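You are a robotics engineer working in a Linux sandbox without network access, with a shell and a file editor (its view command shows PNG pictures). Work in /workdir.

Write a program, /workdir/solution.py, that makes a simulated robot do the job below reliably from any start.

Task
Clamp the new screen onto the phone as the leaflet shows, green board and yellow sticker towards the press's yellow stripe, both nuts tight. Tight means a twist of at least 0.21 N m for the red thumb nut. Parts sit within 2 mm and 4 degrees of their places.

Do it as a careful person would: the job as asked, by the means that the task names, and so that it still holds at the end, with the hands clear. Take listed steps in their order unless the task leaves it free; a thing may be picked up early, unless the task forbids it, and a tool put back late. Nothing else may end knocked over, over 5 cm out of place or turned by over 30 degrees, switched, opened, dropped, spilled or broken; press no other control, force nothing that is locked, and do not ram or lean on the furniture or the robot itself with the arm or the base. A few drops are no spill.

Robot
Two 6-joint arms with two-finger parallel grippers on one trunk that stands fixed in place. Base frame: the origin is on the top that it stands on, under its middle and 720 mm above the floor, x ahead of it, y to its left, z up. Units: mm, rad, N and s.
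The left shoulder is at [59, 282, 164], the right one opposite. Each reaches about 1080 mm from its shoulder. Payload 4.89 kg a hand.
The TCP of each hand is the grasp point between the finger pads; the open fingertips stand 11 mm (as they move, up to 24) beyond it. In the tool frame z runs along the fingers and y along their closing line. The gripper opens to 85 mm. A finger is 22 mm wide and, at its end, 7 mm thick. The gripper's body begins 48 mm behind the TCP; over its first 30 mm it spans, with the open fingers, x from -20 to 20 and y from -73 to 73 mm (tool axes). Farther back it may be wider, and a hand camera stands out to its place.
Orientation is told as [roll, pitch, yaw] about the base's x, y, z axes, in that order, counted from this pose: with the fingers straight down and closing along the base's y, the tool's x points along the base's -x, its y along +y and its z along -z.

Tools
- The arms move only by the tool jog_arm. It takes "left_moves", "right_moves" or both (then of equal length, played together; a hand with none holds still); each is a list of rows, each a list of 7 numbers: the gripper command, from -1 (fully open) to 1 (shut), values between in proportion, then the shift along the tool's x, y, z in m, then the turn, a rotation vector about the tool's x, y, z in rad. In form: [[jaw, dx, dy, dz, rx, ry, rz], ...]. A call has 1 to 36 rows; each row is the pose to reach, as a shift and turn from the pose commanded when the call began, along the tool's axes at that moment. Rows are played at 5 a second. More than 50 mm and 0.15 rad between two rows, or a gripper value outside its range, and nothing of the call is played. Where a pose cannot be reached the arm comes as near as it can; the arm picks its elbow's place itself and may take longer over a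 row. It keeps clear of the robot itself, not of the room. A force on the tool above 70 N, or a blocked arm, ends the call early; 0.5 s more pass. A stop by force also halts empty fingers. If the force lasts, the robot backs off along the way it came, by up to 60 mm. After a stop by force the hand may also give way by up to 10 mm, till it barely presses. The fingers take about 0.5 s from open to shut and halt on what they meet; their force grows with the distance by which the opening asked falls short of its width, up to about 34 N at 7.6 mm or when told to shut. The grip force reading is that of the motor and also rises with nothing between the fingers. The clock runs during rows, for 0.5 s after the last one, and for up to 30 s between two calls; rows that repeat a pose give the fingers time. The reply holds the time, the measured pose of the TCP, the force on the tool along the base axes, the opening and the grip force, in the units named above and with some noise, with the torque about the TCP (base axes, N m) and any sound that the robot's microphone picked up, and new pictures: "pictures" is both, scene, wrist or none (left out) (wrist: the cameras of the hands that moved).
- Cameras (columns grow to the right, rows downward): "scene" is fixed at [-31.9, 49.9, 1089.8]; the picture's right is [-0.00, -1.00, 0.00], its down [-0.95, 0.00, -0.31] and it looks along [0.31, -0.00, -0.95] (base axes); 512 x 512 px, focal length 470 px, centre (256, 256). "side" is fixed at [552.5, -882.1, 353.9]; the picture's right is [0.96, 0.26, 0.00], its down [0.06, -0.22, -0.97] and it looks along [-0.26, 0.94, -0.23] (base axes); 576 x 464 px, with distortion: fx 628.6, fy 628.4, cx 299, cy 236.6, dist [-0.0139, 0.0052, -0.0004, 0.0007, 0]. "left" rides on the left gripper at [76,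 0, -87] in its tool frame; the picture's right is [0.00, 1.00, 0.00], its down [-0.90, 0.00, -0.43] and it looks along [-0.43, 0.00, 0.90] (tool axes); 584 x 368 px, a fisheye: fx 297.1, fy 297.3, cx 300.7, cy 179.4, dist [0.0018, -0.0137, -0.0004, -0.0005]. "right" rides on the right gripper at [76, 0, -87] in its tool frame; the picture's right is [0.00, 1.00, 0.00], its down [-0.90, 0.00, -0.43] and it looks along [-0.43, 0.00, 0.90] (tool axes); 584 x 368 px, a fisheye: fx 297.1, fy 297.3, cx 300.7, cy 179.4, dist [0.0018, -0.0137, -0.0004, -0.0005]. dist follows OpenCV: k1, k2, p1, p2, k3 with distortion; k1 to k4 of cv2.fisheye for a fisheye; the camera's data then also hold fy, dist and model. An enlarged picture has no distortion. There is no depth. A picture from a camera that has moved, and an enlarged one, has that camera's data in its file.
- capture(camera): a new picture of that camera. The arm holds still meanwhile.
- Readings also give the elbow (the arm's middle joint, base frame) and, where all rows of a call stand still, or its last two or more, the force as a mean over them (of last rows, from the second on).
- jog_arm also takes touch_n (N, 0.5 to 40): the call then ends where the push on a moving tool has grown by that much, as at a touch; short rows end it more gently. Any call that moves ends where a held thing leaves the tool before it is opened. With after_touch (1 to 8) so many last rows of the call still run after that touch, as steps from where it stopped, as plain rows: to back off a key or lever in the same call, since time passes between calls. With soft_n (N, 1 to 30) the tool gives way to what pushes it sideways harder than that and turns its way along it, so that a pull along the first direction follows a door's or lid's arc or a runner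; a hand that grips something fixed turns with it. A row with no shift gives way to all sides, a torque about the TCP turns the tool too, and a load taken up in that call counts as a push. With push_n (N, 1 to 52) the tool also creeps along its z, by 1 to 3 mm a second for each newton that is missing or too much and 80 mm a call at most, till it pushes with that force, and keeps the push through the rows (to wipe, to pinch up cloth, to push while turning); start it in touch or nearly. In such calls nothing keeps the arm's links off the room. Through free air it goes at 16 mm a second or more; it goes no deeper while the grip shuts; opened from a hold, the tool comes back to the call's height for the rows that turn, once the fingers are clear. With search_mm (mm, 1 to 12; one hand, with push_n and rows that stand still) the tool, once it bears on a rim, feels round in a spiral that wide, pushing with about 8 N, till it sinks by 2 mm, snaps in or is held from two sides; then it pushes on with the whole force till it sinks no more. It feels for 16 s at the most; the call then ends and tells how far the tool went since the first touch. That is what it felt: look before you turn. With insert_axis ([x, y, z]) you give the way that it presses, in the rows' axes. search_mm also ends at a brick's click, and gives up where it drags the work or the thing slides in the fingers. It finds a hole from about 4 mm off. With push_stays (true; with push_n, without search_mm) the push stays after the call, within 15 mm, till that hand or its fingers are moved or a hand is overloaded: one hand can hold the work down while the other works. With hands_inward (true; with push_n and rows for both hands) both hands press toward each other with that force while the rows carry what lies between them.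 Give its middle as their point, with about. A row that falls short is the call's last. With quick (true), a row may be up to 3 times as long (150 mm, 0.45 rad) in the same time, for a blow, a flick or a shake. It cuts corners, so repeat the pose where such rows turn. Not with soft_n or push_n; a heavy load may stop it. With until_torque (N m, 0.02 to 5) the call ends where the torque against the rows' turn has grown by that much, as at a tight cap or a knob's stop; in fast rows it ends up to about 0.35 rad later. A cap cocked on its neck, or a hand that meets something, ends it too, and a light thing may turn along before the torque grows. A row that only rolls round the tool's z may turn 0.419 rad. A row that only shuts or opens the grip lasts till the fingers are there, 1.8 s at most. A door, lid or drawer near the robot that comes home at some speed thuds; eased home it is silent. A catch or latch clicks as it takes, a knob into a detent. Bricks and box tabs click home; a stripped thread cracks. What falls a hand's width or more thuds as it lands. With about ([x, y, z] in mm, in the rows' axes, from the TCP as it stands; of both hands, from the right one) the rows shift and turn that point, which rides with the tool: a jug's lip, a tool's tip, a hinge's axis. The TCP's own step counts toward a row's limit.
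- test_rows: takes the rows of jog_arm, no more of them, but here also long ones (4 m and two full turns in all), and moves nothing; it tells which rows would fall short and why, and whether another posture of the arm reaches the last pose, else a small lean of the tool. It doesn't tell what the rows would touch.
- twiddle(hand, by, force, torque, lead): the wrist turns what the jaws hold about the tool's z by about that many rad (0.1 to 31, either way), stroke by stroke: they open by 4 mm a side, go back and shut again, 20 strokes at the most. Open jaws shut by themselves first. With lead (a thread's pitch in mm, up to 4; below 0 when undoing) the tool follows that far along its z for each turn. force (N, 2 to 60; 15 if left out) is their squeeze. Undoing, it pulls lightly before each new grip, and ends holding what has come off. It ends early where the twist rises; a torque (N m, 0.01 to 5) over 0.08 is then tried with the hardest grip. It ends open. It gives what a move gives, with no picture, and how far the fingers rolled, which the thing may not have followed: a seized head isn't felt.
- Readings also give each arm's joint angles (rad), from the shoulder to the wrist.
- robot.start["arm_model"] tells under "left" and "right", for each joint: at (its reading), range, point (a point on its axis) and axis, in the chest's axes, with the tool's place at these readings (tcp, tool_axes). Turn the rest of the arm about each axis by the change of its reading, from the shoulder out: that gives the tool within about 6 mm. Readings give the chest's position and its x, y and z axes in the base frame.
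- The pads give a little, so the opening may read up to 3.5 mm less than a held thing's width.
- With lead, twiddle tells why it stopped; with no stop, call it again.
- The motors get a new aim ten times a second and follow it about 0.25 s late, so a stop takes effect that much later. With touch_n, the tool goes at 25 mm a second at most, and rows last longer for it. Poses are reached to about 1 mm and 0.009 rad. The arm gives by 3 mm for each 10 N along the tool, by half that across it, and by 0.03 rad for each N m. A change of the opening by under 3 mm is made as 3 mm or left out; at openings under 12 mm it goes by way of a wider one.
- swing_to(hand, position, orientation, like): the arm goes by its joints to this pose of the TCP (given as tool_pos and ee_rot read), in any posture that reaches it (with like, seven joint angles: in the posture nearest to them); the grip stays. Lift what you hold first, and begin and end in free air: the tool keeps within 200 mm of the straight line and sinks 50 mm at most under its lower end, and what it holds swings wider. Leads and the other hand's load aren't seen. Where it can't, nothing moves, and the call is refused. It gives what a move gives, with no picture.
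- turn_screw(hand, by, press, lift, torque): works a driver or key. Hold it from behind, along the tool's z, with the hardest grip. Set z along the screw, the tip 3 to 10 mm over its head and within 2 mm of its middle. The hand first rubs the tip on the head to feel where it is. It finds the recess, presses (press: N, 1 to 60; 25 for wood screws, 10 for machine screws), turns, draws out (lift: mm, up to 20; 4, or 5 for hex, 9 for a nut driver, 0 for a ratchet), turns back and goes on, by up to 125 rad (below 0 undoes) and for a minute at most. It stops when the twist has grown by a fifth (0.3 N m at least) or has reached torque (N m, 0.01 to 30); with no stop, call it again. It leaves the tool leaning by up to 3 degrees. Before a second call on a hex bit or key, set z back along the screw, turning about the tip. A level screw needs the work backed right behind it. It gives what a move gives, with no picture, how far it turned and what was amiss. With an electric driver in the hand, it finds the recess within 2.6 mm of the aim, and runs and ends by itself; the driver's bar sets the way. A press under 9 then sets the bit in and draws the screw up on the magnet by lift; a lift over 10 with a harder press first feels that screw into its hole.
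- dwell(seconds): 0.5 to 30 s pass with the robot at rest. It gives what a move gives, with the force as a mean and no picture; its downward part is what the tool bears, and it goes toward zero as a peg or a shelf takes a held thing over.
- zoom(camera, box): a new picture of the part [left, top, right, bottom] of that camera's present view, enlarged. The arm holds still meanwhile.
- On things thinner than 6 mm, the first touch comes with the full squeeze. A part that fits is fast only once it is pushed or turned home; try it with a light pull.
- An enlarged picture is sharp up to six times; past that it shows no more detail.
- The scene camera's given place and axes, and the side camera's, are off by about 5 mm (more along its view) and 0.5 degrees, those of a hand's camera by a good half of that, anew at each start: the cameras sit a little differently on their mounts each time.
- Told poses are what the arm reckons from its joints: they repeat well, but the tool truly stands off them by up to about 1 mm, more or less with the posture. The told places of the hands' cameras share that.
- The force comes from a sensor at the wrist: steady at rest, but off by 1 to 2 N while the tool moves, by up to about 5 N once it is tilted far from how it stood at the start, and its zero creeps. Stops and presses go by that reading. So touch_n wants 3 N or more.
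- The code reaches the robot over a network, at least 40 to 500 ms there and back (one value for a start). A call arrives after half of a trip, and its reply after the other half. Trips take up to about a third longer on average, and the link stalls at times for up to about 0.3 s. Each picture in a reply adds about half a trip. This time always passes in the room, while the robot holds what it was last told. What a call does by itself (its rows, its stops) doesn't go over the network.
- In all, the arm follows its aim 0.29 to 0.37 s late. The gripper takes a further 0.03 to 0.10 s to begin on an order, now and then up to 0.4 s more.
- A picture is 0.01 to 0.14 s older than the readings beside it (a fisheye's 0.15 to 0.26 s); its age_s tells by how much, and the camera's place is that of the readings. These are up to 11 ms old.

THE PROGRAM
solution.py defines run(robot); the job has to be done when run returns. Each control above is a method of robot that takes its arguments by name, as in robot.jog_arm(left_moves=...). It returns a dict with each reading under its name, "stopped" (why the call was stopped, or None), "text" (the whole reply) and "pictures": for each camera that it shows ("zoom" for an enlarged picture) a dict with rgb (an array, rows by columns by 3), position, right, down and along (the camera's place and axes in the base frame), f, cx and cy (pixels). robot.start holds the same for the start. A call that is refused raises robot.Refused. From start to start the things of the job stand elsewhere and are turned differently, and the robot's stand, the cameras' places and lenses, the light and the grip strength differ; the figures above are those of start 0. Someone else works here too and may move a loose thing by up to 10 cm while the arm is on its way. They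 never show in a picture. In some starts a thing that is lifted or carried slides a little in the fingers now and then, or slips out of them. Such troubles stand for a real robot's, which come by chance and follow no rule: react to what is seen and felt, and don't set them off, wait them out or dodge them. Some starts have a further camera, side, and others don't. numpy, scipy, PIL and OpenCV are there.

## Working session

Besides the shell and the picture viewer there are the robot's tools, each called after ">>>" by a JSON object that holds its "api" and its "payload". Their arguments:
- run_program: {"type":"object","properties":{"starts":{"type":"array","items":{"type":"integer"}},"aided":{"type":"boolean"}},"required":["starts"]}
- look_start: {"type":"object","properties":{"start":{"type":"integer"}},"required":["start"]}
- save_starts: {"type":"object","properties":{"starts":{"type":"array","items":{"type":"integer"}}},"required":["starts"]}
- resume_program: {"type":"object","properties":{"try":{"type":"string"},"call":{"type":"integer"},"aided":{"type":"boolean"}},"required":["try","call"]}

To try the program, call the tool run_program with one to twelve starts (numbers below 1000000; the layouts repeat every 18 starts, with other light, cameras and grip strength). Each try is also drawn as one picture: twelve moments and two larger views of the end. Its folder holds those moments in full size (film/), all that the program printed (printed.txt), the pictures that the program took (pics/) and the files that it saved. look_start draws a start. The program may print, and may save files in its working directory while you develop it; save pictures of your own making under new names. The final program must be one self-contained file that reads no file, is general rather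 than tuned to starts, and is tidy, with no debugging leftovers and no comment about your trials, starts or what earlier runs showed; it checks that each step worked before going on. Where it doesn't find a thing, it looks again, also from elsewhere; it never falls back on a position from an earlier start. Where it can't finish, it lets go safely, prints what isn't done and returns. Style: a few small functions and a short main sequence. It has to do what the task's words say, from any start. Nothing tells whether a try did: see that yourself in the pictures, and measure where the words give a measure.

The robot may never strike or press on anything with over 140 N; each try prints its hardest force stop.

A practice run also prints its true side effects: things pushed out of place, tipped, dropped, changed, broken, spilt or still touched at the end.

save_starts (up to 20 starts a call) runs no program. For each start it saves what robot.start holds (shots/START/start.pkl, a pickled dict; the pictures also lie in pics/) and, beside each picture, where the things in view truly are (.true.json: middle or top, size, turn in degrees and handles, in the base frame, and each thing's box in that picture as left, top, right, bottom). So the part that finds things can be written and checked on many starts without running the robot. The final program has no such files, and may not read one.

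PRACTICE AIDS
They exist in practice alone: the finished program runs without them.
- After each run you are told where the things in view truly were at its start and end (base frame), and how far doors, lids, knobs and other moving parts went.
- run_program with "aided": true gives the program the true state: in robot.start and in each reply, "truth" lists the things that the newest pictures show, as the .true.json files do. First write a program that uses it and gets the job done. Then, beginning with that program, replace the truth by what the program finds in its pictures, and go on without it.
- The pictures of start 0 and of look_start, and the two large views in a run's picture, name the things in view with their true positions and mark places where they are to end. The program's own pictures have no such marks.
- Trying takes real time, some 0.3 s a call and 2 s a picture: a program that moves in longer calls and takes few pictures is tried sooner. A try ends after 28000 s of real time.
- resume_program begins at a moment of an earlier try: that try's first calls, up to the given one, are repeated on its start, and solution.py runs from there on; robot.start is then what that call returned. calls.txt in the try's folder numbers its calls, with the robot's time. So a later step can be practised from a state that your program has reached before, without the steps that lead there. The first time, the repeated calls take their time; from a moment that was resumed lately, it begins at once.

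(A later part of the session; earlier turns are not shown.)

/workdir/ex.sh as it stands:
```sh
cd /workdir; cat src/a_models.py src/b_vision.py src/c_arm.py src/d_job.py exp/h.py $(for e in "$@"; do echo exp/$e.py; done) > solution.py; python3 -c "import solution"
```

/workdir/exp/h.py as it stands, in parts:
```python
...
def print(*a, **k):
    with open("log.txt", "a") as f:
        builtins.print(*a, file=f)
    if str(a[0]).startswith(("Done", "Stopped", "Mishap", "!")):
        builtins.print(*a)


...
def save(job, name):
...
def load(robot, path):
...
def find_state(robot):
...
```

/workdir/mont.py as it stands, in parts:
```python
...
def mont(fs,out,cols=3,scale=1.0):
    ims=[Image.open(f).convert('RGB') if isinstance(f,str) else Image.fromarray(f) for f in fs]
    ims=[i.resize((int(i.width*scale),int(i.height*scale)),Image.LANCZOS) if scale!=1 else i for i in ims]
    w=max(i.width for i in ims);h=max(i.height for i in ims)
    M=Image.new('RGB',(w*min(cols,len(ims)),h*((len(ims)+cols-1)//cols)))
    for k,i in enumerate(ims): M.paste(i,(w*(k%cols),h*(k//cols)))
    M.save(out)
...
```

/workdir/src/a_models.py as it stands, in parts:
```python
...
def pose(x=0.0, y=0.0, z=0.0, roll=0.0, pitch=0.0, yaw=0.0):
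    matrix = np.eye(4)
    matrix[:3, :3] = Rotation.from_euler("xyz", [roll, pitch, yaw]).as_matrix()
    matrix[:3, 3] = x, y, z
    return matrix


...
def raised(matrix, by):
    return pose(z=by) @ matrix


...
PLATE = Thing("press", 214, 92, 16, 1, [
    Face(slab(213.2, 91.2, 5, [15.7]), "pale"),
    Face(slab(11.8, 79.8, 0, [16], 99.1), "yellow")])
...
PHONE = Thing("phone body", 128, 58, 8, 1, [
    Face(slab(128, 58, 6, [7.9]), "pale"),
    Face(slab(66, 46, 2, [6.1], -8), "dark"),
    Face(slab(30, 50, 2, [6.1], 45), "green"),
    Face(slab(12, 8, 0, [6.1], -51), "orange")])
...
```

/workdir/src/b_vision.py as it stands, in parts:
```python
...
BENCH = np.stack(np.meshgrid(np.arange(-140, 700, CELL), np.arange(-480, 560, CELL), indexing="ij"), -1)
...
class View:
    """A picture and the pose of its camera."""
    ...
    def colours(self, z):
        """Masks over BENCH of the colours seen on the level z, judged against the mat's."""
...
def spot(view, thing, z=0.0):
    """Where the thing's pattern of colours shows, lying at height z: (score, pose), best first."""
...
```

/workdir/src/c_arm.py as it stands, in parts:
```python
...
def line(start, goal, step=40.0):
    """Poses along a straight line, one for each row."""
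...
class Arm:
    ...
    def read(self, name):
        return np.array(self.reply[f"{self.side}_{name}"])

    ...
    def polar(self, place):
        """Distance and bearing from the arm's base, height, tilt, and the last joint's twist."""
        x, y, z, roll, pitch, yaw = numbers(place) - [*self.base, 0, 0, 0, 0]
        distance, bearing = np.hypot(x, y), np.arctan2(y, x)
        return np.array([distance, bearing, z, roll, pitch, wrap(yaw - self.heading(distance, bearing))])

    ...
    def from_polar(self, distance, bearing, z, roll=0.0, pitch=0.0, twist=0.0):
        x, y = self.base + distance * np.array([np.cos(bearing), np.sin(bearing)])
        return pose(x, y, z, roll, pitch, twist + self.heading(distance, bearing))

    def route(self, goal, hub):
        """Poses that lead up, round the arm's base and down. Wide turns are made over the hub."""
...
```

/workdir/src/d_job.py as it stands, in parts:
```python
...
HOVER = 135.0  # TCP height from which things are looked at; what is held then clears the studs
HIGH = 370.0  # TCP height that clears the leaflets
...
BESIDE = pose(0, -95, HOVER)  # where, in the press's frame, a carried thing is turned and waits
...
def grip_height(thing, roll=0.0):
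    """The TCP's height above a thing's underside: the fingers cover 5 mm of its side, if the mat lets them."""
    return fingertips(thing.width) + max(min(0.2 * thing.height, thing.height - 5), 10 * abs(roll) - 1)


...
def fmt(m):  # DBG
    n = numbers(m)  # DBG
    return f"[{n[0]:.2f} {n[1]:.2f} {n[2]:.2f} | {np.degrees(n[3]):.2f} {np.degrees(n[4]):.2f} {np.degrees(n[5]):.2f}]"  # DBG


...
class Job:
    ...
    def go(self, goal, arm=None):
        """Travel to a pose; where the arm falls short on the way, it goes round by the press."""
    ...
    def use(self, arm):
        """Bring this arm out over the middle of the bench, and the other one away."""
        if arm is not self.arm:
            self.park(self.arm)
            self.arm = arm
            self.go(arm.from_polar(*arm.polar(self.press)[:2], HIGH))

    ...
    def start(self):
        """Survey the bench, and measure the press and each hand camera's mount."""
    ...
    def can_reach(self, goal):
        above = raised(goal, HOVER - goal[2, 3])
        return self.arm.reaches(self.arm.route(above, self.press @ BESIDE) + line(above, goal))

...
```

```bash
cd /workdir && sed -n 420,900p src/d_job.py
```

```text
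            off = inv(place) @ arm.pose @ self.held
            print("  down", free, fmt(off), arm.read("contact_force"), arm.read("torque"))  # DBG
            if standing_proud(thing, off) < min(rim - 2, 3.5 if thing.ways else 6):
                return
            arm.move(raised(arm.aim, rim + 6 - off[2, 3]), 8)
        raise Trouble(f"the {thing.name} did not go into its place")

    def check_hold(self):
        """Measure the hold, which has to leave the hand clear of brackets and studs."""
        view = self.in_hand()
        if abs(self.held[0, 3]) > OFF_CENTRE or tilt(self.held) > 0.2:
            raise Trouble(f"the {self.thing.name} needs a better grip")
        return view

    def release(self):
        self.arm.jaws(self.thing.width + 12)
        self.thing = self.held = None
        self.rise()

    def lay_down(self):
        """Lower what the hand holds onto a bare part of the mat, which also sets it level."""
        arm, thing = self.arm, self.thing
        room = distance_to(self.taken_up())
        spine = np.linspace(-1, 1, 5)[:, None] * [(thing.length - thing.width) / 2, 0, 0]
        hold = inv(flat(self.held))
        places = [pose(x, y, yaw=yaw) for x in range(150, 430, 20) for y in range(-200, 300, 20)
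                  for yaw in np.arange(4) * np.pi / 2 + numbers(self.press)[5]]
        places.sort(key=lambda place: apart(place, arm.aim) / 30 + abs(arm.polar(place @ hold)[5])
                    - min(at(room, moved(place, spine)).min() - thing.width / 2, 25))
        for place in places[:20]:
            goal = raised(place @ hold, fingertips(thing.width))
            if self.can_reach(goal):
                self.go(raised(goal, HOVER - goal[2, 3]))
                arm.move(goal, 5, touch_n=10)
                print("  laid", fmt(arm.pose), arm.read("contact_force"))  # DBG
                if arm.aim[2, 3] < max(goal[2, 3], -self.held[2, 3]) + 5:
                    break
                self.rise()

    def let_go(self):
        """Leave the hand empty and above everything."""
        arm = self.arm
        if self.thing and arm.read("gripper_width") > 2:
            self.rise()
            self.lay_down()
            self.release()
        self.thing = self.held = None
        if arm.opening == 0:
            arm.jaws(NUT.width)
        self.rise()

    def seen_on(self, thing, seat):
        """Look at a thing in the press. Returns how it lies off its seat, or None if it is not there."""
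        arm = self.arm
        guesses = [seat @ pose(z=z) for z in (0, 3, 6, 9)] + [seat @ pose(yaw=np.pi)] * (thing.ways == 1)
        stand = pose(z=HOVER) @ flat(inv(self.press) @ arm.aim)
        for shift in ((-15, 0), (0, 25), (0, -25)):
            self.measure_press(stand @ pose(*shift))
            view = arm.look(outline(thing, self.press @ seat)).behind(arm.fingers())
            seen, support = max((fit([view], thing, self.press @ guess, SEATED, 2)[:2] for guess in guesses),
                                key=lambda hit: hit[1])
            off = alike(thing, inv(self.press @ seat) @ seen, np.eye(4))
            print("  seated", fmt(off), round(support, 2))  # DBG
            if support > SUPPORT + 0.12 and norm(off[:2, 3]) < 2.5 and abs(numbers(off)[5]) < 0.07:
                return off
        return None

    def in_place(self, thing, seat):
        off = self.seen_on(thing, seat)
        return off is not None and standing_proud(thing, off) < min(rim_above(seat[2, 3]) - 1, 6)

    def fell_in(self, thing, seat):
        """Whether the thing lies in its place although the step went wrong."""
        with suppress(Trouble):
            self.go(self.press @ pose(z=HOVER) @ flat(seat))
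            return self.in_place(thing, seat)
        return False

    def install(self, thing, x, z):
        """One step of the leaflet, tried again after a mishap."""
        seat = pose(x, 0, z, yaw=np.pi * (x < 0))
        for self.mishaps in range(TRIES):
            try:
                self.pick(thing)
                self.put(seat)
                self.release()
                if self.in_place(thing, seat):
                    break
                raise Trouble(f"the {thing.name} does not lie in its place")
            except Trouble as trouble:
                print(f"Mishap: {trouble}.")
                print("  TROUBLE", trouble, self.arm.reply["stopped"])  # DBG
                self.let_go()
                if self.fell_in(thing, seat):
                    break
                self.overviews = []
        else:
            raise Trouble(f"the {thing.name} could not be fitted")
        self.placed.append((thing, seat))
        if thing is NUT:
            self.run_down(seat)

    # ---- the nuts

    def reach_nut(self, seat):
        """Lower the open fingers about a nut on its stud. Returns its height above its seat."""
        self.arm.opening = NUT.width + 12
        self.rise()
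        self.go(self.press @ pose(z=HOVER) @ flat(seat) @ pose(-15))
        for _ in range(3):
            off = self.seen_on(NUT, seat)
            if off is not None and self.arm.move(self.press @ seat @ pose(z=off[2, 3] + grip_height(NUT)), 5, touch_n=8):
                return off[2, 3]
            self.rise()
        raise Trouble("the fingers did not get about a nut")

    def wind_up(self, seat, gap):
        """Roll the open hand back for a stroke and centre it on the nut. Returns the nut's height."""
        arm = self.arm
        for _ in range(3):
            arm.roll(STROKE)
            guess = pose(*arm.aim[:2, 3], seat[2, 3] + gap)
            view = arm.look(outline(NUT, guess)).behind(arm.fingers())
            seen, support = max((fit([view], NUT, guess, THREADED, reach)[:2] for reach in (2, 4)),
                                key=lambda hit: hit[1])
            print("  nut", fmt(inv(self.press @ seat) @ seen), round(support, 2), round(gap, 2))  # DBG
            if support > SUPPORT:
                arm.move(pose(*seen[:3, 3] + [0, 0, grip_height(NUT)], yaw=numbers(arm.aim)[5]))
                return seen[2, 3] - seat[2, 3]
            gap = self.reach_nut(seat)
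        raise Trouble("a nut does not show between the fingers")

    def run_down(self, seat):
        """Spin a nut down its stud until it nearly bears. Counting its flats is finer than looking."""
        arm, gap = self.arm, THREAD
        self.reach_nut(seat)
        for _ in range(16):
            seen = self.wind_up(seat, gap)
            gap = np.clip(gap, seen - 1, seen + 1)
            turn = min(round((gap - SNUG) / PITCH * 8) * FLAT, 2 * STROKE)
            if turn <= 0:
                return
            arm.jaws(0)
            free = arm.roll(STROKE - turn, PITCH, until_torque=0.25)
            print("  stroke", free, round(turn, 2), arm.read("contact_force"), arm.read("torque"), TRUTH(arm.reply))  # DBG
            gap -= (STROKE - arm.twist) / (2 * np.pi) * PITCH
            arm.jaws(NUT.width + 12)
        raise Trouble("a nut does not run down its stud")

    def turn_nut(self, seat):
        """Turn a nut by up to a quarter turn, in small steps. True if it is down and resists as tight."""
        arm = self.arm
        gap = self.wind_up(seat, self.reach_nut(seat))
        zero = self.robot.dwell(seconds=0.5)[f"{arm.side}_torque"][2]
        arm.jaws(0)
        arm.move(raised(arm.aim, -1.5))  # a light push keeps the nut from lifting the press
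        felt, tight = 0.0, np.clip(0.014 * arm.read("grip_force"), *TIGHT)
        log, before = [], TRUTH(arm.reply)  # DBG
        while felt < tight and arm.twist > STROKE - 2 * FLAT:
            arm.roll(arm.twist - (0.04 if felt > 0.1 else 0.08), PITCH)
            felt = arm.read("torque")[2] - zero
            log.append(f"{felt * 100:.0f}/{arm.read('contact_force')[2]:.0f}" + "~" * int(norm(arm.read('contact_force')[:2]) > 2))  # DBG
        arm.jaws(NUT.width + 12)
        print("  turn", seat[0, 3], round(tight, 2), round(STROKE - arm.twist, 2), round(gap, 2), before, TRUTH(arm.reply), " ".join(log))  # DBG
        return felt >= tight and gap < 1.5

    def tighten(self):
        """Bring the nuts up by turns, so that the bar stays level, until neither gives any more."""
        firm = 0
        for _, seat in self.placed[:-3:-1] * 12:
            firm = firm + 1 if self.turn_nut(seat) else 0
            if firm == 4:
                return
        raise Trouble("the nuts did not get tight")


def run(robot):
    job = Job(robot)
    try:
        job.start()
        for thing, x, z in STEPS:
            print("=====", thing.name, job.arm.reply["time"])  # DBG
            job.install(thing, x, z)
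        job.tighten()
        print("Done: the screen is clamped and both nuts are tight.")
    except (Trouble, robot.Refused) as trouble:
        left = [f"fit the {thing.name}" for thing, _, _ in STEPS[len(job.placed):]] + ["tighten the nuts"]
        print(f"Stopped: {trouble}. Not done: {', '.join(left)}.")
    with suppress(Trouble, robot.Refused):
        job.let_go()
        job.park(job.arm)
```

```bash
cd /workdir && cat runs/041_start1/log.txt; ls runs/041_start1 runs/041_start1/pics | head -60; echo; head -40 runs/041_start12/log.txt
```

```text
cal left [220.71 11.00 0.00 | -0.04 -0.07 90.08] 0.77 [-76.38 0.51 83.75 | 154.41 -0.12 89.91]
cal left [222.73 10.22 0.00 | -0.15 -0.08 90.04] 0.81 [-77.92 1.14 83.86 | 154.53 -0.16 89.92]
cal left [222.73 10.14 -0.00 | -0.21 -0.08 90.01] 0.82 [-77.93 1.13 83.68 | 154.51 -0.20 89.87]
cal left [222.72 10.09 -0.00 | -0.24 -0.04 90.09] 0.82 [-78.23 1.23 83.64 | 154.41 -0.14 89.93]
cal right [257.66 -58.70 0.00 | 0.11 0.09 1.76] 0.15 [-74.59 -0.93 77.01 | 151.49 -4.23 91.91]
cal right [252.33 -59.01 0.00 | 0.12 0.11 0.98] 0.15 [-76.51 -0.90 81.24 | 151.73 -2.91 91.26]
cal right [253.01 -51.54 0.00 | 0.13 0.10 0.61] 0.11 [-76.37 -0.83 83.94 | 153.63 -3.05 91.32]
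Stopped: the press could not be measured. Not done: fit the red pad, fit the phone body, fit the screen, fit the blue pad, fit the pressure bar, fit the collar, fit the collar, fit the thumb nut, fit the thumb nut, tighten the nuts.
runs/041_start1:
calls.txt
film
film.png
log.txt
pics
printed.txt
solution.py

runs/041_start1/pics:
000_left.json
000_left.png
000_right.json
000_right.png
000_scene.json
000_scene.png
000_side.json
000_side.png
009_left.json
009_left.png
013_left.json
013_left.png
016_zoom.json
016_zoom.png
020_zoom.json
020_zoom.png
024_zoom.json
024_zoom.png
027_zoom.json
027_zoom.png
041_right.json
041_right.png
045_right.json
045_right.png
051_zoom.json
051_zoom.png
055_right.json
055_right.png
059_right.json
059_right.png
064_zoom.json
064_zoom.png
068_right.json
068_right.png
072_right.json
072_right.png
077_zoom.json
077_zoom.png

cal left [272.63 59.03 -0.00 | 0.01 -0.09 90.23] 0.75 [-77.68 0.36 86.68 | 154.53 -0.12 90.07]
cal left [272.41 59.88 0.00 | -0.06 -0.11 90.15] 0.8 [-77.02 -0.50 86.86 | 154.65 -0.13 90.06]
cal left [272.24 60.08 0.00 | -0.10 -0.14 89.89] 0.81 [-77.00 -0.14 86.90 | 154.70 -0.09 89.77]
cal left [272.21 60.00 -0.00 | -0.15 -0.14 89.97] 0.82 [-77.32 -0.14 86.84 | 154.58 -0.04 89.86]
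cal right [272.75 59.02 -0.00 | -0.00 -0.00 90.06] 0.84 [-77.82 0.33 87.85 | 154.53 0.06 90.05]
cal right [271.60 60.07 -0.00 | -0.09 0.04 90.06] 0.84 [-78.80 -1.16 87.86 | 154.55 -0.04 90.02]
cal right [271.50 60.20 -0.00 | -0.11 -0.04 89.98] 0.84 [-78.56 -1.65 88.00 | 154.65 -0.17 89.99]
cal right [271.47 60.08 -0.00 | -0.12 -0.03 90.19] 0.8 [-78.35 -1.98 88.02 | 154.70 -0.16 90.17]
===== red pad 140.6
saved 0 at call 42
  sighting [394.00 330.00 0.00 | 0.00 0.00 90.00] 0.86
  plan left 4 0
  hover left [('[393.71 331.17 0.22 | -0.05 0.15 89.94]', 1.0), ('[393.71 331.17 0.22 | -0.06 0.15 89.94]', 1.0)]
  low [393.28 331.68 0.46 | -0.14 0.02 89.95] 1.0
  grip [0.24 0.02 -22.04 | -0.14 -0.15 0.17] 56.1 25.7 [-2.2  2.1  2.8]
  in hand [-0.16 0.19 -21.88 | -0.17 -0.31 0.15] 0.95 56.1 
  press [0.13 -0.58 -0.39 | -0.05 -0.08 -0.23] 0.66
  in hand [-0.11 0.17 -21.97 | -0.15 -0.34 0.19] 0.84 56.1 
  in hand [0.38 0.15 -22.26 | -0.15 -0.32 0.14] 0.9 56.1 
  press [-0.35 -0.22 0.36 | -0.05 -0.06 0.09] 0.82
  KEY 68 jog_arm stopped in row 8 (left hand) the force on the tool changed by as much as was asked; the commanded pose now lies on the row's line, as far along as the tool got
  in hand [0.53 0.18 -22.50 | -0.14 0.74 0.11] 0.89 56.1 
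  down False [-0.09 -0.72 16.94 | 0.08 1.31 -0.26] [ 0.   1.1 -0.9] [-0.15  0.01  0.  ]
  in hand [0.49 0.15 -22.38 | -0.14 0.88 0.09] 0.88 56.1 
  press [-0.19 0.03 0.02 | -0.06 -0.04 0.00] 0.81
  in hand [0.54 0.18 -22.40 | -0.18 0.89 0.10] 0.85 56.1 
  down True [0.14 -0.07 -0.20 | -0.01 -0.09 0.21] [-1.   0.7  0.4] [-0.05 -0.12  0.01]
  press [0.15 -0.11 0.46 | -0.01 -0.08 0.05] 0.79
  seated [0.05 -0.04 0.07 | -0.05 0.24 0.19] 0.82
===== phone body 223.4
saved 1 at call 80
  sighting [218.00 396.00 0.00 | 0.00 0.00 -50.00] 0.36
  sighting [220.00 394.00 0.00 | 0.00 0.00 -50.00] 0.28
  sighting [218.00 394.00 0.00 | 0.00 0.00 -50.00] 0.38
  sighting [220.00 394.00 0.00 | 0.00 0.00 -50.00] 0.43
Mishap: the phone body was not found.
  TROUBLE the phone body was not found None
  press [-0.34 -0.22 0.28 | -0.03 -0.05 0.04] 0.88
  seated [1.88 0.71 -4.01 | -0.31 4.80 -179.18] 0.09
  press [0.03 0.14 0.38 | -0.02 -0.05 -0.01] 0.88
```

```bash
cd /workdir && cat mont.py t_spot.py | head -80; python3 - <<'E'
from PIL import Image
d='runs/041_start1/pics/'
ims=[Image.open(d+n) for n in ('009_left.png','013_left.png','041_right.png','045_right.png')]
w,h=ims[0].size
M=Image.new('RGB',(2*w,2*h))
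for i,im in enumerate(ims): M.paste(im,((i%2)*w,(i//2)*h))
M.save('v/a.png')
E
```

```text
import sys,glob
from PIL import Image
def mont(fs,out,cols=3,scale=1.0):
    ims=[Image.open(f).convert('RGB') if isinstance(f,str) else Image.fromarray(f) for f in fs]
    ims=[i.resize((int(i.width*scale),int(i.height*scale)),Image.LANCZOS) if scale!=1 else i for i in ims]
    w=max(i.width for i in ims);h=max(i.height for i in ims)
    M=Image.new('RGB',(w*min(cols,len(ims)),h*((len(ims)+cols-1)//cols)))
    for k,i in enumerate(ims): M.paste(i,(w*(k%cols),h*(k//cols)))
    M.save(out)
if __name__=='__main__':
    mont(sys.argv[4:],sys.argv[1],int(sys.argv[2]),float(sys.argv[3]))
import pickle,json,sys,time
exec(open('src/a_models.py').read()+open('src/b_vision.py').read())
N={'red press pad':RED_PAD,'blue press pad':BLUE_PAD,'gold pressure bar':BAR,'new phone screen':SCREEN,'white phone body':PHONE,'white collar':COLLAR,'red thumb nut':NUT}
for s in range(int(sys.argv[1]),58,4):
    d=pickle.load(open(f'shots/{s}/start.pkl','rb')); v=View(d['pictures']['scene'])
    T=json.load(open(f'shots/{s}/pics/000_scene.true.json'))['things']; o=f'{s}: '; t0=time.time()
    for n,th in N.items():
        tr=[t for t in T if t['name']==n]; o+=th.name[:4]+' '
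        for sc,P in spot(v,th):
            e=min([norm(P[:2,3]-t['centre'][:2]) for t in tr]+[999])
            o+=f'{sc:.2f}'+('' if e<30 else f'X{P[:2,3].astype(int)}')+' '
    o+='press '+str([(round(float(a),2),numbers(b)[[0,1,5]].round(1).tolist()) for a,b in spot(v,PLATE)])
    print(o,round(time.time()-t0,1))
```

View /workdir/v/a.png

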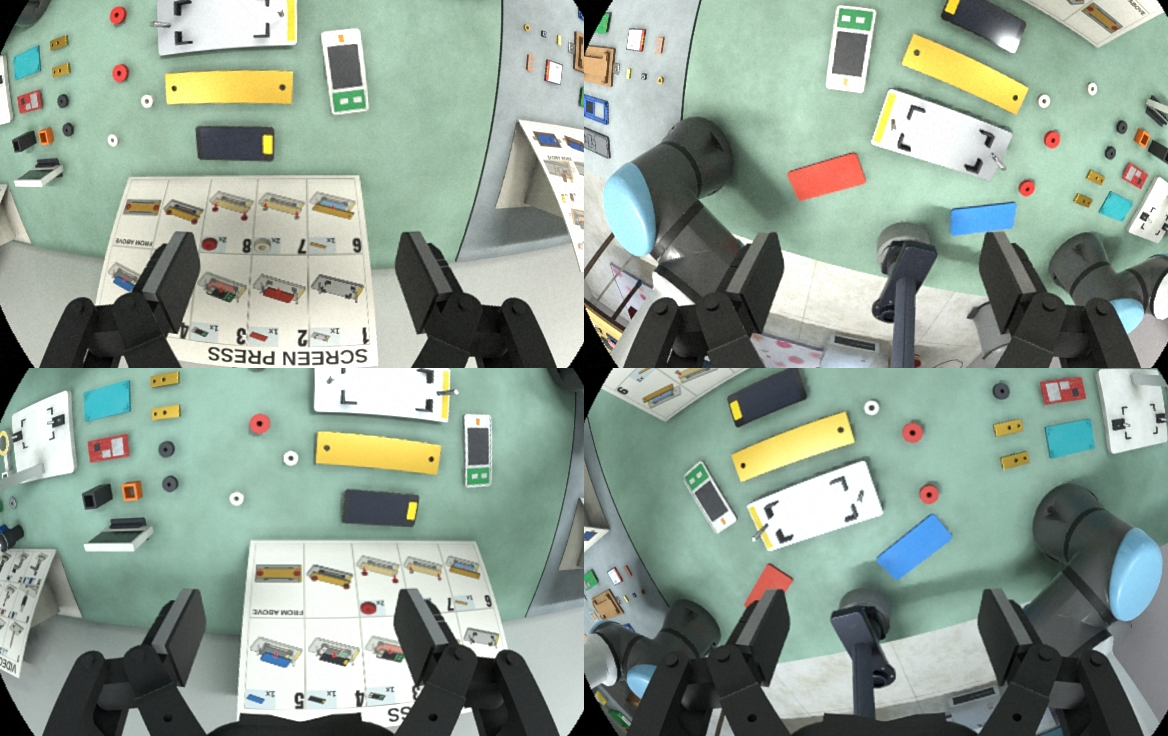

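```bash
cd /workdir && cat runs/041_start1/pics/041_right.json; cat > lib2.py <<'E'
import json,glob,pickle,sys
exec(open('/workdir/src/a_models.py').read()+open('/workdir/src/b_vision.py').read()+open('/workdir/src/c_arm.py').read()+open('/workdir/src/d_job.py').read())
from PIL import Image
def pic(path):
    d=json.load(open(path.replace('.png','.json'))); d['rgb']=np.array(Image.open(path).convert('RGB')); return d
E
python3 - <<'E'
exec(open('lib2.py').read())
for n in ('009_left','013_left','041_right','045_right'):
    v=View(pic(f'runs/041_start1/pics/{n}.png'))
    print(n,[(round(float(s),2),fmt(p)) for s,p in spot(v,PLATE)])
    m=v.colours(16)
    out=np.zeros((*BENCH.shape[:2],3),np.uint8)
    for k,c in dict(mat=(0,120,0),pale=(200,200,200),dark=(60,60,60),yellow=(255,255,0),red=(255,0,0),blue=(0,0,255),green=(0,255,0)).items(): out[m[k]>0]=c
    Image.fromarray(out[::-1,::-1]).save(f'v/m_{n}.png')
import mont
mont.mont([f'v/m_{n}.png' for n in ('009_left','013_left','041_right','045_right')],'v/a.png',2,1.3)
E
```

```text
{"position": [272.8, -119.9, 456.7], "right": [-0.0039, 1.0, 0.0023], "down": [0.9026, 0.0026, 0.4305], "along": [0.4305, 0.0038, -0.9026], "f": 297.1, "cx": 300.7, "cy": 179.4, "fy": 297.3, "dist": [0.0018, -0.0137, -0.0004, -0.0005], "model": "fisheye", "age_s": 0.231}009_left [(0.33, '[232.00 6.00 0.00 | 0.00 0.00 85.00]'), (0.28, '[640.00 -200.00 0.00 | 0.00 0.00 180.00]'), (0.27, '[642.00 160.00 0.00 | 0.00 0.00 165.00]'), (0.24, '[448.00 66.00 0.00 | 0.00 0.00 180.00]')]
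013_left [(0.5, '[222.00 12.00 0.00 | 0.00 0.00 90.00]')]
041_right [(0.37, '[630.00 -178.00 0.00 | 0.00 0.00 175.00]'), (0.3, '[226.00 6.00 0.00 | 0.00 0.00 90.00]'), (0.26, '[442.00 50.00 0.00 | 0.00 0.00 175.00]')]
045_right [(0.42, '[240.00 -48.00 0.00 | 0.00 0.00 0.00]'), (0.2, '[240.00 102.00 0.00 | 0.00 0.00 -20.00]')]
```

View /workdir/v/a.png

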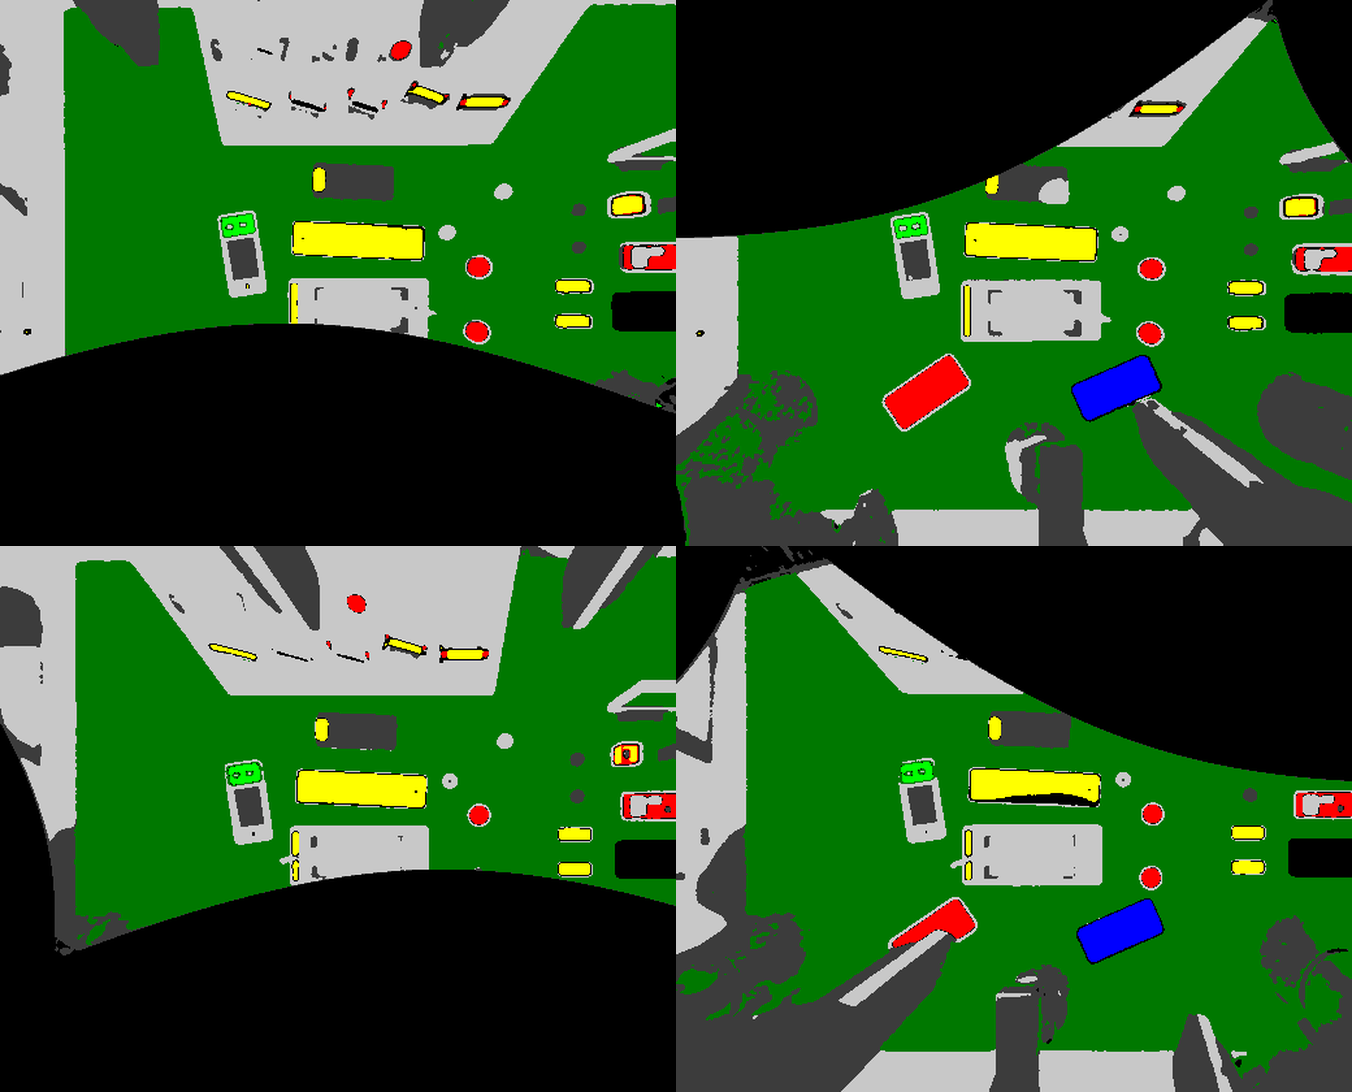

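```bash
cd /workdir && sed -n 78,135p runs/041_start12/calls.txt | cut -c1-260; ls runs/041_start12/pics | tr '\n' ' ' | cut -c1-1500
```

```text
78 223.4 s jog_arm
79 223.5 s zoom
80 223.8 s zoom
81 246.5 s jog_arm
82 252.1 s jog_arm
83 257.6 s jog_arm
84 260.2 s jog_arm
85 265.7 s jog_arm
86 271.3 s jog_arm
87 274.4 s jog_arm
88 274.7 s test_rows
89 274.8 s test_rows
90 274.9 s test_rows
91 274.9 s test_rows
92 275.0 s test_rows
93 275.1 s test_rows
94 275.2 s test_rows
95 275.3 s test_rows
96 275.4 s test_rows
97 275.5 s test_rows
98 281.2 s jog_arm
99 286.8 s jog_arm
100 289.5 s jog_arm
101 295.1 s jog_arm
102 300.0 s jog_arm
103 300.1 s test_rows
104 300.2 s test_rows
105 300.3 s test_rows
106 300.4 s test_rows
107 300.5 s test_rows
108 300.6 s test_rows
109 300.7 s test_rows
110 300.8 s test_rows
111 300.9 s test_rows
112 301.0 s test_rows
113 306.6 s jog_arm
114 311.6 s jog_arm
115 317.1 s jog_arm
116 322.7 s jog_arm
117 325.4 s jog_arm
118 325.5 s test_rows
119 325.6 s test_rows
120 325.7 s test_rows
121 325.8 s test_rows
122 331.4 s jog_arm
123 336.9 s jog_arm
124 339.7 s jog_arm
125 345.2 s jog_arm
126 350.2 s jog_arm
127 350.3 s test_rows
128 350.4 s test_rows
129 350.5 s test_rows
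130 350.6 s test_rows
131 353.1 s jog_arm
132 353.2 s capture
133 358.9 s jog_arm
134 361.2 s jog_arm
135 361.3 s capture
000_left.json 000_left.png 000_right.json 000_right.png 000_scene.json 000_scene.png 000_side.json 000_side.png 009_left.json 009_left.png 013_left.json 013_left.png 016_zoom.json 016_zoom.png 020_zoom.json 020_zoom.png 024_zoom.json 024_zoom.png 027_zoom.json 027_zoom.png 042_right.json 042_right.png 046_right.json 046_right.png 052_zoom.json 052_zoom.png 056_zoom.json 056_zoom.png 058_zoom.json 058_zoom.png 061_zoom.json 061_zoom.png 075_left.json 075_left.png 077_zoom.json 077_zoom.png 082_zoom.json 082_zoom.png 086_zoom.json 086_zoom.png 087_zoom.json 087_zoom.png 091_zoom.json 091_zoom.png 094_zoom.json 094_zoom.png 097_zoom.json 097_zoom.png 101_zoom.json 101_zoom.png 1042_zoom.json 1042_zoom.png 1043_zoom.json 1043_zoom.png 1045_zoom.json 1045_zoom.png 1046_zoom.json 1046_zoom.png 1048_zoom.json 1048_zoom.png 1049_zoom.json 1049_zoom.png 1052_left.json 1052_left.png 1055_left.json 1055_left.png 105_zoom.json 105_zoom.png 106_zoom.json 106_zoom.png 1115_right.json 1115_right.png 1118_right.json 1118_right.png 1167_scene.json 1167_scene.png 1216_zoom.json 1216_zoom.png 1217_zoom.json 1217_zoom.png 1219_zoom.json 1219_zoom.png 1220_zoom.json 1220_zoom.png 1222_zoom.json 1222_zoom.png 1223_zoom.json 1223_zoom.png 1226_left.json 1226_left.png 1230_left.json 1230_left.png 1289_right.json 1289_right.png 1292_right.json 1292_right.png 1337_scene.json 1337_scene.png 1393_zoom.json 1393_zoom.png 1394_zoom.json 1394_zoom.png 1396_zoom.json 1396_zoom.png 1397_zoom.json 1397_zoom.p
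```

```bash
cd /workdir && python3 - <<'E'
import json,glob
import numpy as np
rows=[]
for s in range(58):
    T=json.load(open(f'shots/{s}/pics/000_scene.true.json'))['things']
    for t in T:
        if t['name'] in ('red press pad','blue press pad','gold pressure bar','new phone screen','white phone body','white collar','red thumb nut'):
            c=np.array(t['centre'][:2]); d=min(np.linalg.norm(c-[60,420]),np.linalg.norm(c-[60,-420]))
            if d<260 or np.linalg.norm(c)<140: rows.append((s%18,s,t['name'],c.round().tolist(),round(t['yaw']),round(d),round(np.linalg.norm(c))))
for r in sorted(rows): print(r)
E
```

```text
(1, 1, 'red press pad', [92.0, 172.0], 124, 250, 195)
(1, 19, 'red press pad', [92.0, 172.0], 124, 250, 195)
(1, 37, 'red press pad', [92.0, 172.0], 124, 250, 195)
(1, 55, 'red press pad', [92.0, 172.0], 124, 250, 195)
(2, 2, 'red press pad', [42.0, 244.0], 162, 177, 248)
(2, 2, 'white collar', [109.0, 74.0], 108, 349, 132)
(2, 20, 'red press pad', [42.0, 244.0], 162, 177, 248)
(2, 20, 'white collar', [109.0, 74.0], 108, 349, 132)
(2, 38, 'red press pad', [42.0, 244.0], 162, 177, 248)
(2, 38, 'white collar', [109.0, 74.0], 108, 349, 132)
(2, 56, 'red press pad', [42.0, 244.0], 162, 177, 248)
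(2, 56, 'white collar', [109.0, 74.0], 108, 349, 132)
(3, 3, 'red thumb nut', [35.0, -89.0], 58, 332, 96)
(3, 21, 'red thumb nut', [35.0, -89.0], 58, 332, 96)
(3, 39, 'red thumb nut', [35.0, -89.0], 58, 332, 96)
(3, 57, 'red thumb nut', [35.0, -89.0], 58, 332, 96)
(5, 5, 'red press pad', [101.0, 166.0], -79, 257, 194)
(5, 23, 'red press pad', [101.0, 166.0], -79, 257, 194)
(5, 41, 'red press pad', [101.0, 166.0], -79, 257, 194)
(6, 6, 'blue press pad', [161.0, -192.0], 22, 249, 251)
(6, 6, 'red press pad', [174.0, 305.0], 120, 162, 351)
(6, 6, 'white collar', [25.0, -199.0], -74, 224, 201)
(6, 6, 'white phone body', [94.0, -58.0], 84, 364, 110)
(6, 24, 'blue press pad', [161.0, -192.0], 22, 249, 251)
(6, 24, 'red press pad', [174.0, 305.0], 120, 162, 351)
(6, 24, 'white collar', [25.0, -199.0], -74, 224, 201)
(6, 24, 'white phone body', [94.0, -58.0], 84, 364, 110)
(6, 42, 'blue press pad', [161.0, -192.0], 22, 249, 251)
(6, 42, 'red press pad', [174.0, 305.0], 120, 162, 351)
(6, 42, 'white collar', [25.0, -199.0], -74, 224, 201)
(6, 42, 'white phone body', [94.0, -58.0], 84, 364, 110)
(7, 7, 'red press pad', [245.0, 274.0], -60, 236, 368)
(7, 7, 'white collar', [44.0, -114.0], -26, 306, 122)
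(7, 25, 'red press pad', [245.0, 274.0], -60, 236, 368)
(7, 25, 'white collar', [44.0, -114.0], -26, 306, 122)
(7, 43, 'red press pad', [245.0, 274.0], -60, 236, 368)
(7, 43, 'white collar', [44.0, -114.0], -26, 306, 122)
(8, 8, 'red press pad', [89.0, 177.0], 127, 245, 198)
(8, 8, 'white collar', [91.0, 39.0], -71, 382, 99)
(8, 26, 'red press pad', [89.0, 177.0], 127, 245, 198)
(8, 26, 'white collar', [91.0, 39.0], -71, 382, 99)
(8, 44, 'red press pad', [89.0, 177.0], 127, 245, 198)
(8, 44, 'white collar', [91.0, 39.0], -71, 382, 99)
(9, 9, 'red press pad', [101.0, 209.0], 23, 215, 232)
(9, 27, 'red press pad', [101.0, 209.0], 23, 215, 232)
(9, 45, 'red press pad', [101.0, 209.0], 23, 215, 232)
(10, 10, 'red press pad', [215.0, 226.0], 103, 248, 312)
(10, 10, 'red thumb nut', [120.0, -197.0], -167, 231, 231)
(10, 28, 'red press pad', [215.0, 226.0], 103, 248, 312)
(10, 28, 'red thumb nut', [120.0, -197.0], -167, 231, 231)
(10, 46, 'red press pad', [215.0, 226.0], 103, 248, 312)
(10, 46, 'red thumb nut', [120.0, -197.0], -167, 231, 231)
(11, 11, 'red press pad', [58.0, 215.0], -20, 205, 223)
(11, 29, 'red press pad', [58.0, 215.0], -20, 205, 223)
(11, 47, 'red press pad', [58.0, 215.0], -20, 205, 223)
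(12, 12, 'white phone body', [220.0, 395.0], 129, 162, 452)
(12, 30, 'white phone body', [220.0, 395.0], 129, 162, 452)
(12, 48, 'white phone body', [220.0, 395.0], 129, 162, 452)
(13, 13, 'red press pad', [153.0, 288.0], 43, 161, 326)
(13, 13, 'white collar', [121.0, 66.0], -35, 359, 138)
(13, 31, 'red press pad', [153.0, 288.0], 43, 161, 326)
(13, 31, 'white collar', [121.0, 66.0], -35, 359, 138)
(13, 49, 'red press pad', [153.0, 288.0], 43, 161, 326)
(13, 49, 'white collar', [121.0, 66.0], -35, 359, 138)
(14, 14, 'blue press pad', [13.0, -134.0], 148, 290, 135)
(14, 14, 'red press pad', [204.0, 342.0], -60, 164, 398)
(14, 32, 'blue press pad', [13.0, -134.0], 148, 290, 135)
(14, 32, 'red press pad', [204.0, 342.0], -60, 164, 398)
(14, 50, 'blue press pad', [13.0, -134.0], 148, 290, 135)
(14, 50, 'red press pad', [204.0, 342.0], -60, 164, 398)
(15, 15, 'blue press pad', [147.0, -187.0], 90, 249, 238)
(15, 15, 'red press pad', [210.0, 303.0], -73, 190, 369)
(15, 33, 'blue press pad', [147.0, -187.0], 90, 249, 238)
(15, 33, 'red press pad', [210.0, 303.0], -73, 190, 369)
(15, 51, 'blue press pad', [147.0, -187.0], 90, 249, 238)
(15, 51, 'red press pad', [210.0, 303.0], -73, 190, 369)
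(16, 16, 'red press pad', [195.0, 366.0], -21, 145, 415)
(16, 34, 'red press pad', [195.0, 366.0], -21, 145, 415)
(16, 52, 'red press pad', [195.0, 366.0], -21, 145, 415)
(17, 17, 'red press pad', [81.0, 165.0], 88, 256, 184)
(17, 17, 'white collar', [124.0, 43.0], -21, 382, 131)
(17, 17, 'white collar', [176.0, -234.0], 42, 219, 293)
(17, 35, 'red press pad', [81.0, 165.0], 88, 256, 184)
(17, 35, 'white collar', [124.0, 43.0], -21, 382, 131)
(17, 35, 'white collar', [176.0, -234.0], 42, 219, 293)
(17, 53, 'red press pad', [81.0, 165.0], 88, 256, 184)
(17, 53, 'white collar', [124.0, 43.0], -21, 382, 131)
(17, 53, 'white collar', [176.0, -234.0], 42, 219, 293)
```

```bash
cd /workdir && cat > exp/e19.py <<'E'


def run(robot):
    job = load(robot, find_state(robot))
    place = pose(220, 395, 0, yaw=np.radians(-51))
    for arm in job.arms:
        job.use(arm)
        print("ARM", arm.side, fmt(arm.pose), arm.read("joint angles"))
        for shift in (0, 30, -30):
            for yaw in (0, np.pi):
                grip = place @ pose(shift, 0, grip_height(PHONE), yaw=yaw)
                above = raised(grip, HOVER - grip[2, 3])
                poses = arm.route(above, job.press @ BESIDE) + line(above, grip)
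                some = poses[::-(len(poses) // 30 + 1)][::-1]
                print(shift, round(yaw), arm.polar(grip).round(2), len(some), job.robot.test_rows(**arm.rows(some))["text"][:900])
E
bash ex.sh e19
```

```text
(no output)
```

>>> {"api": "resume_program", "payload": {"try": "041_start12", "call": 80}}

```text
start 12: the program ran to its end; ended at 259 s after 19 calls; force stops 0; side effects: none; picture: runs/042_start12/film.png
truly, at the start (base frame, mm): red press pad middle [393.0, 332.0, 3.0], turned -90.0 degrees; white phone body middle [220.0, 395.0, 4.0], turned 129.0 degrees; new phone screen middle [468.0, 70.0, 10.0], turned -89.0 degrees; blue press pad middle [127.0, -105.0, 3.0], turned 164.0 degrees; gold pressure bar middle [378.0, 21.0, 5.0], turned -84.0 degrees; white collar middle [365.0, 195.0, 5.0], turned 29.0 degrees; white collar middle [337.0, -150.0, 5.0], turned 18.0 degrees; red thumb nut middle [175.0, 116.0, 8.0], turned -1.0 degrees; red thumb nut middle [466.0, -171.0, 8.0], turned 89.0 degrees; screen press leaflet middle [623.0, -21.0, 133.0], turned -92.0 degrees; black thumb nut middle [423.0, -280.0, 8.0], turned -90.0 degrees; small white monitor middle [505.0, -385.0, 43.0], turned -90.0 degrees; black thumb nut middle [365.0, -280.0, 8.0], turned -90.0 degrees; short orange spacer middle [430.0, -357.0, 10.0], turned -90.0 degrees; monitor rest middle [505.0, -385.0, 9.0], turned -90.0 degrees; gold board clamp middle [305.0, -279.0, 4.0], turned -90.0 degrees
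truly, at the end (base frame, mm): red press pad middle [272.0, 60.0, 19.0], turned -90.0 degrees; white phone body middle [220.0, 395.0, 4.0], turned 129.0 degrees; new phone screen middle [468.0, 70.0, 10.0], turned -89.0 degrees; blue press pad middle [127.0, -105.0, 3.0], turned 164.0 degrees; gold pressure bar middle [378.0, 21.0, 5.0], turned -84.0 degrees; white collar middle [365.0, 195.0, 5.0], turned 29.0 degrees; white collar middle [337.0, -150.0, 5.0], turned 18.0 degrees; red thumb nut middle [175.0, 116.0, 8.0], turned -1.0 degrees; red thumb nut middle [466.0, -171.0, 8.0], turned 89.0 degrees; screen press middle [272.0, 60.0, 37.0], turned -90.0 degrees
```

```bash
cd /workdir && cat runs/042_start12/log.txt; python3 - <<'E'
import pickle
d=pickle.load(open('shots/12/start.pkl','rb'))
import numpy as np
for k,v in d['arm_model']['right'].items(): print(k,np.round(v,2).tolist() if not isinstance(v,(str,dict)) else v)
E
```

```text
state /workdir/runs/041_start12/state_1.pkl 80
ARM left [271.20 44.00 135.10 | -0.17 -0.11 90.13] [ 0.745 -0.047  0.     2.189  2.143  1.574  2.318]
0 0 [ 1.6194e+02 -1.5000e-01  2.1400e+01  0.0000e+00  0.0000e+00 -1.7600e+00] 29 left hand would fall short: row 26, 27, 28, 29 (row 26: the arm would meet the robot's body; short by 28.0 mm and 0.175 rad; no clear posture reaches the last pose from here; it does with the tool turned by [0.262, -0.035, 0.0] rad about the base axes)
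0 3 [ 1.6194e+02 -1.5000e-01  2.1400e+01  0.0000e+00  0.0000e+00  1.3900e+00] 17 left hand would fall short: row 14, 15, 16, 17 (row 14: the arm would meet the robot's body; short by 28.0 mm and 0.175 rad; no clear posture reaches the last pose from here; it does with the tool turned by [0.262, -0.035, 0.0] rad about the base axes)
30 0 [185.29  -0.26  21.4    0.     0.    -1.47] 27 left hand would fall short: row 25, 26, 27 (row 25: the arm would meet the robot's body; short by 24.0 mm and 0.175 rad; no clear posture reaches the last pose from here; it does with the tool turned by [0.035, 0.262, 0.0] rad about the base axes)
30 3 [185.29  -0.26  21.4    0.     0.     1.68] 29 left hand would fall short: row 24, 25, 26, 27, 28, 29 (row 24: the arm would meet the robot's body; short by 24.0 mm and 0.175 rad; no clear posture reaches the last pose from here; it does with the tool turned by [0.035, 0.262, 0.0] rad about the base axes)
-30 0 [ 1.4113e+02 -1.0000e-02  2.1400e+01  0.0000e+00  0.0000e+00 -2.2400e+00] 21 left hand would fall short: row 19, 20, 21 (row 19: the arm would meet the robot's body; short by 44.0 mm and 0.332 rad; no clear posture reaches the last pose from here; it does with the tool turned by [0.209, 0.157, 0.0] rad about the base axes)
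-30 3 [ 1.4113e+02 -1.0000e-02  2.1400e+01  0.0000e+00  0.0000e+00  9.0000e-01] 20 left hand would fall short: row 17, 18, 19, 20 (row 17: the arm would meet the robot's body; short by 41.0 mm and 0.349 rad; no clear posture reaches the last pose from here; it does with the tool turned by [0.209, 0.157, 0.0] rad about the base axes)
ARM right [272.20 60.70 369.70 | 0.00 -0.23 50.88] [0.897 0.037 0.    1.477 1.517 1.571 0.009]
0 0 [830.56   1.38  21.4    0.     0.    -2.1 ] 25 right hand would fall short: row 16, 17, 18, 19, 20, 21, 22, 23, 24, 25 (row 16: the arm would meet the other arm; short by 42.0 mm and 0.052 rad; another posture of the arm reaches the last pose)
0 3 [830.56   1.38  21.4    0.     0.     1.04] 21 right hand would fall short: row 12, 13, 14, 15, 16, 17, 18, 19, 20, 21 (row 12: the arm would meet the other arm; short by 47.0 mm and 0.052 rad; another posture of the arm reaches the last pose)
30 0 [811.64   1.35  21.4    0.     0.    -2.07] 24 right hand would fall short: row 15, 16, 17, 18, 19, 20, 21, 22, 23, 24 (row 15: the arm would meet the other arm; short by 13.0 mm and 0.017 rad; another posture of the arm reaches the last pose)
30 3 [811.64   1.35  21.4    0.     0.     1.07] 21 right hand would fall short: row 12, 13, 14, 15, 16, 17, 18, 19, 20, 21 (row 12: the arm would meet the other arm; short by 18.0 mm and 0.017 rad; another posture of the arm reaches the last pose)
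-30 0 [850.11   1.4   21.4    0.     0.    -2.13] 26 right hand would fall short: row 16, 17, 18, 19, 20, 21, 22, 23, 24, 25, 26 (row 16: the arm would meet the other arm; short by 12.0 mm and 0.017 rad; no clear posture reaches the last pose from here; it does with the tool turned by [0.401, 0.332, 0.0] rad about the base axes)
-30 3 [850.11   1.4   21.4    0.     0.     1.01] 21 right hand would fall short: row 11, 12, 13, 14, 15, 16, 17, 18, 19, 20, 21 (row 11: the arm would meet the other arm; short by 17.0 mm and 0.017 rad; no clear posture reaches the last pose from here; it does with the tool turned by [0.035, 0.262, 0.0] rad about the base axes)
at [0.26, 0.1, 0.0, 1.52, 1.61, 1.57, 0.26]
range [[-2.97, 2.97], [-1.66, 1.95], [0.0, 0.0], [0.03, 2.86], [-1.15, 4.76], [-2.97, 2.97], [-3.05, 3.05]]
point [[60.0, -420.0, 0.0], [24.2, -286.7, 0.0], [24.2, -286.7, 0.0], [97.4, -402.7, 423.1], [475.7, -301.2, 407.2], [442.8, -178.6, 407.2], [539.3, -152.7, 307.2]]
axis [[0.0, 0.0, 1.0], [-0.26, 0.97, 0.0], [0.0, 0.0, 0.0], [-0.26, 0.97, 0.0], [0.26, -0.97, 0.0], [-0.97, -0.26, 0.0], [0.0, 0.0, -1.0]]Traceback (most recent call last):
  File "<stdin>", line 4, in <module>
    return _wrapfunc(a, 'round', decimals=decimals, out=out)
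    return _wrapit(obj, method, *args, **kwds)
    result = getattr(arr, method)(*args, **kwds)
numpy._core._exceptions._UFuncOutputCastingError: Cannot cast ufunc 'multiply' output from dtype('float64') to dtype('bool') with casting rule 'same_kind'
```

```bash
cd /workdir && cat > exp/e19.py <<'E'


def run(robot):
    job = load(robot, find_state(robot))
    left, right = job.arms
    xs, ys = range(130, 341, 30), range(300, 451, 30)

    def table(arm, pitch=0.0):
        for y in ys:
            row = ""
            for x in xs:
                if np.hypot(x - 60, y - 420) < 135:
                    row += "  . "; continue
                ok = 0
                for yaw in (0.3, 1.8):
                    ways = [pose(x, y, 22, 0, p, yaw + h) for p in ({pitch, -pitch}) for h in (0, np.pi)]
                    ok += any(job.can_reach(w) for w in ways if abs(arm.polar(w)[5]) < 2.9)
                row += f"  {ok} "
            print(y, row)
    print("left", list(xs)); table(left)
    print("left .3"); table(left, 0.3)
    job.use(right)
    for d, b in ((330, 2.2), (450, 2.4), (560, 2.6)):
        job.go(left.from_polar(d, b, HIGH), left)
        print("right, park", d, b, left.read("joint angles"), left.read("elbow"), left.read("tool_pos")); table(right)
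    job.robot.capture(camera="left"); job.robot.capture(camera="scene")
E
bash ex.sh e19
```

```text
(no output)
```

>>> {"api": "resume_program", "payload": {"try": "041_start12", "call": 80}}

```text
start 12: the program ran to its end; ended at 327 s after 645 calls; force stops 0; side effects: none; picture: runs/043_start12/film.png
truly, at the start (base frame, mm): red press pad middle [393.0, 332.0, 3.0], turned -90.0 degrees; white phone body middle [220.0, 395.0, 4.0], turned 129.0 degrees; new phone screen middle [468.0, 70.0, 10.0], turned -89.0 degrees; blue press pad middle [127.0, -105.0, 3.0], turned 164.0 degrees; gold pressure bar middle [378.0, 21.0, 5.0], turned -84.0 degrees; white collar middle [365.0, 195.0, 5.0], turned 29.0 degrees; white collar middle [337.0, -150.0, 5.0], turned 18.0 degrees; red thumb nut middle [175.0, 116.0, 8.0], turned -1.0 degrees; red thumb nut middle [466.0, -171.0, 8.0], turned 89.0 degrees; screen press leaflet middle [623.0, -21.0, 133.0], turned -92.0 degrees; black thumb nut middle [423.0, -280.0, 8.0], turned -90.0 degrees; small white monitor middle [505.0, -385.0, 43.0], turned -90.0 degrees; black thumb nut middle [365.0, -280.0, 8.0], turned -90.0 degrees; short orange spacer middle [430.0, -357.0, 10.0], turned -90.0 degrees; monitor rest middle [505.0, -385.0, 9.0], turned -90.0 degrees; gold board clamp middle [305.0, -279.0, 4.0], turned -90.0 degrees
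truly, at the end (base frame, mm): red press pad middle [272.0, 60.0, 19.0], turned -90.0 degrees; white phone body middle [220.0, 395.0, 4.0], turned 129.0 degrees; new phone screen middle [468.0, 70.0, 10.0], turned -89.0 degrees; blue press pad middle [127.0, -105.0, 3.0], turned 164.0 degrees; gold pressure bar middle [378.0, 21.0, 5.0], turned -84.0 degrees; white collar middle [365.0, 195.0, 5.0], turned 29.0 degrees; white collar middle [337.0, -150.0, 5.0], turned 18.0 degrees; red thumb nut middle [175.0, 116.0, 8.0], turned -1.0 degrees; red thumb nut middle [466.0, -171.0, 8.0], turned 89.0 degrees; screen press middle [272.0, 60.0, 37.0], turned -90.0 degrees
```

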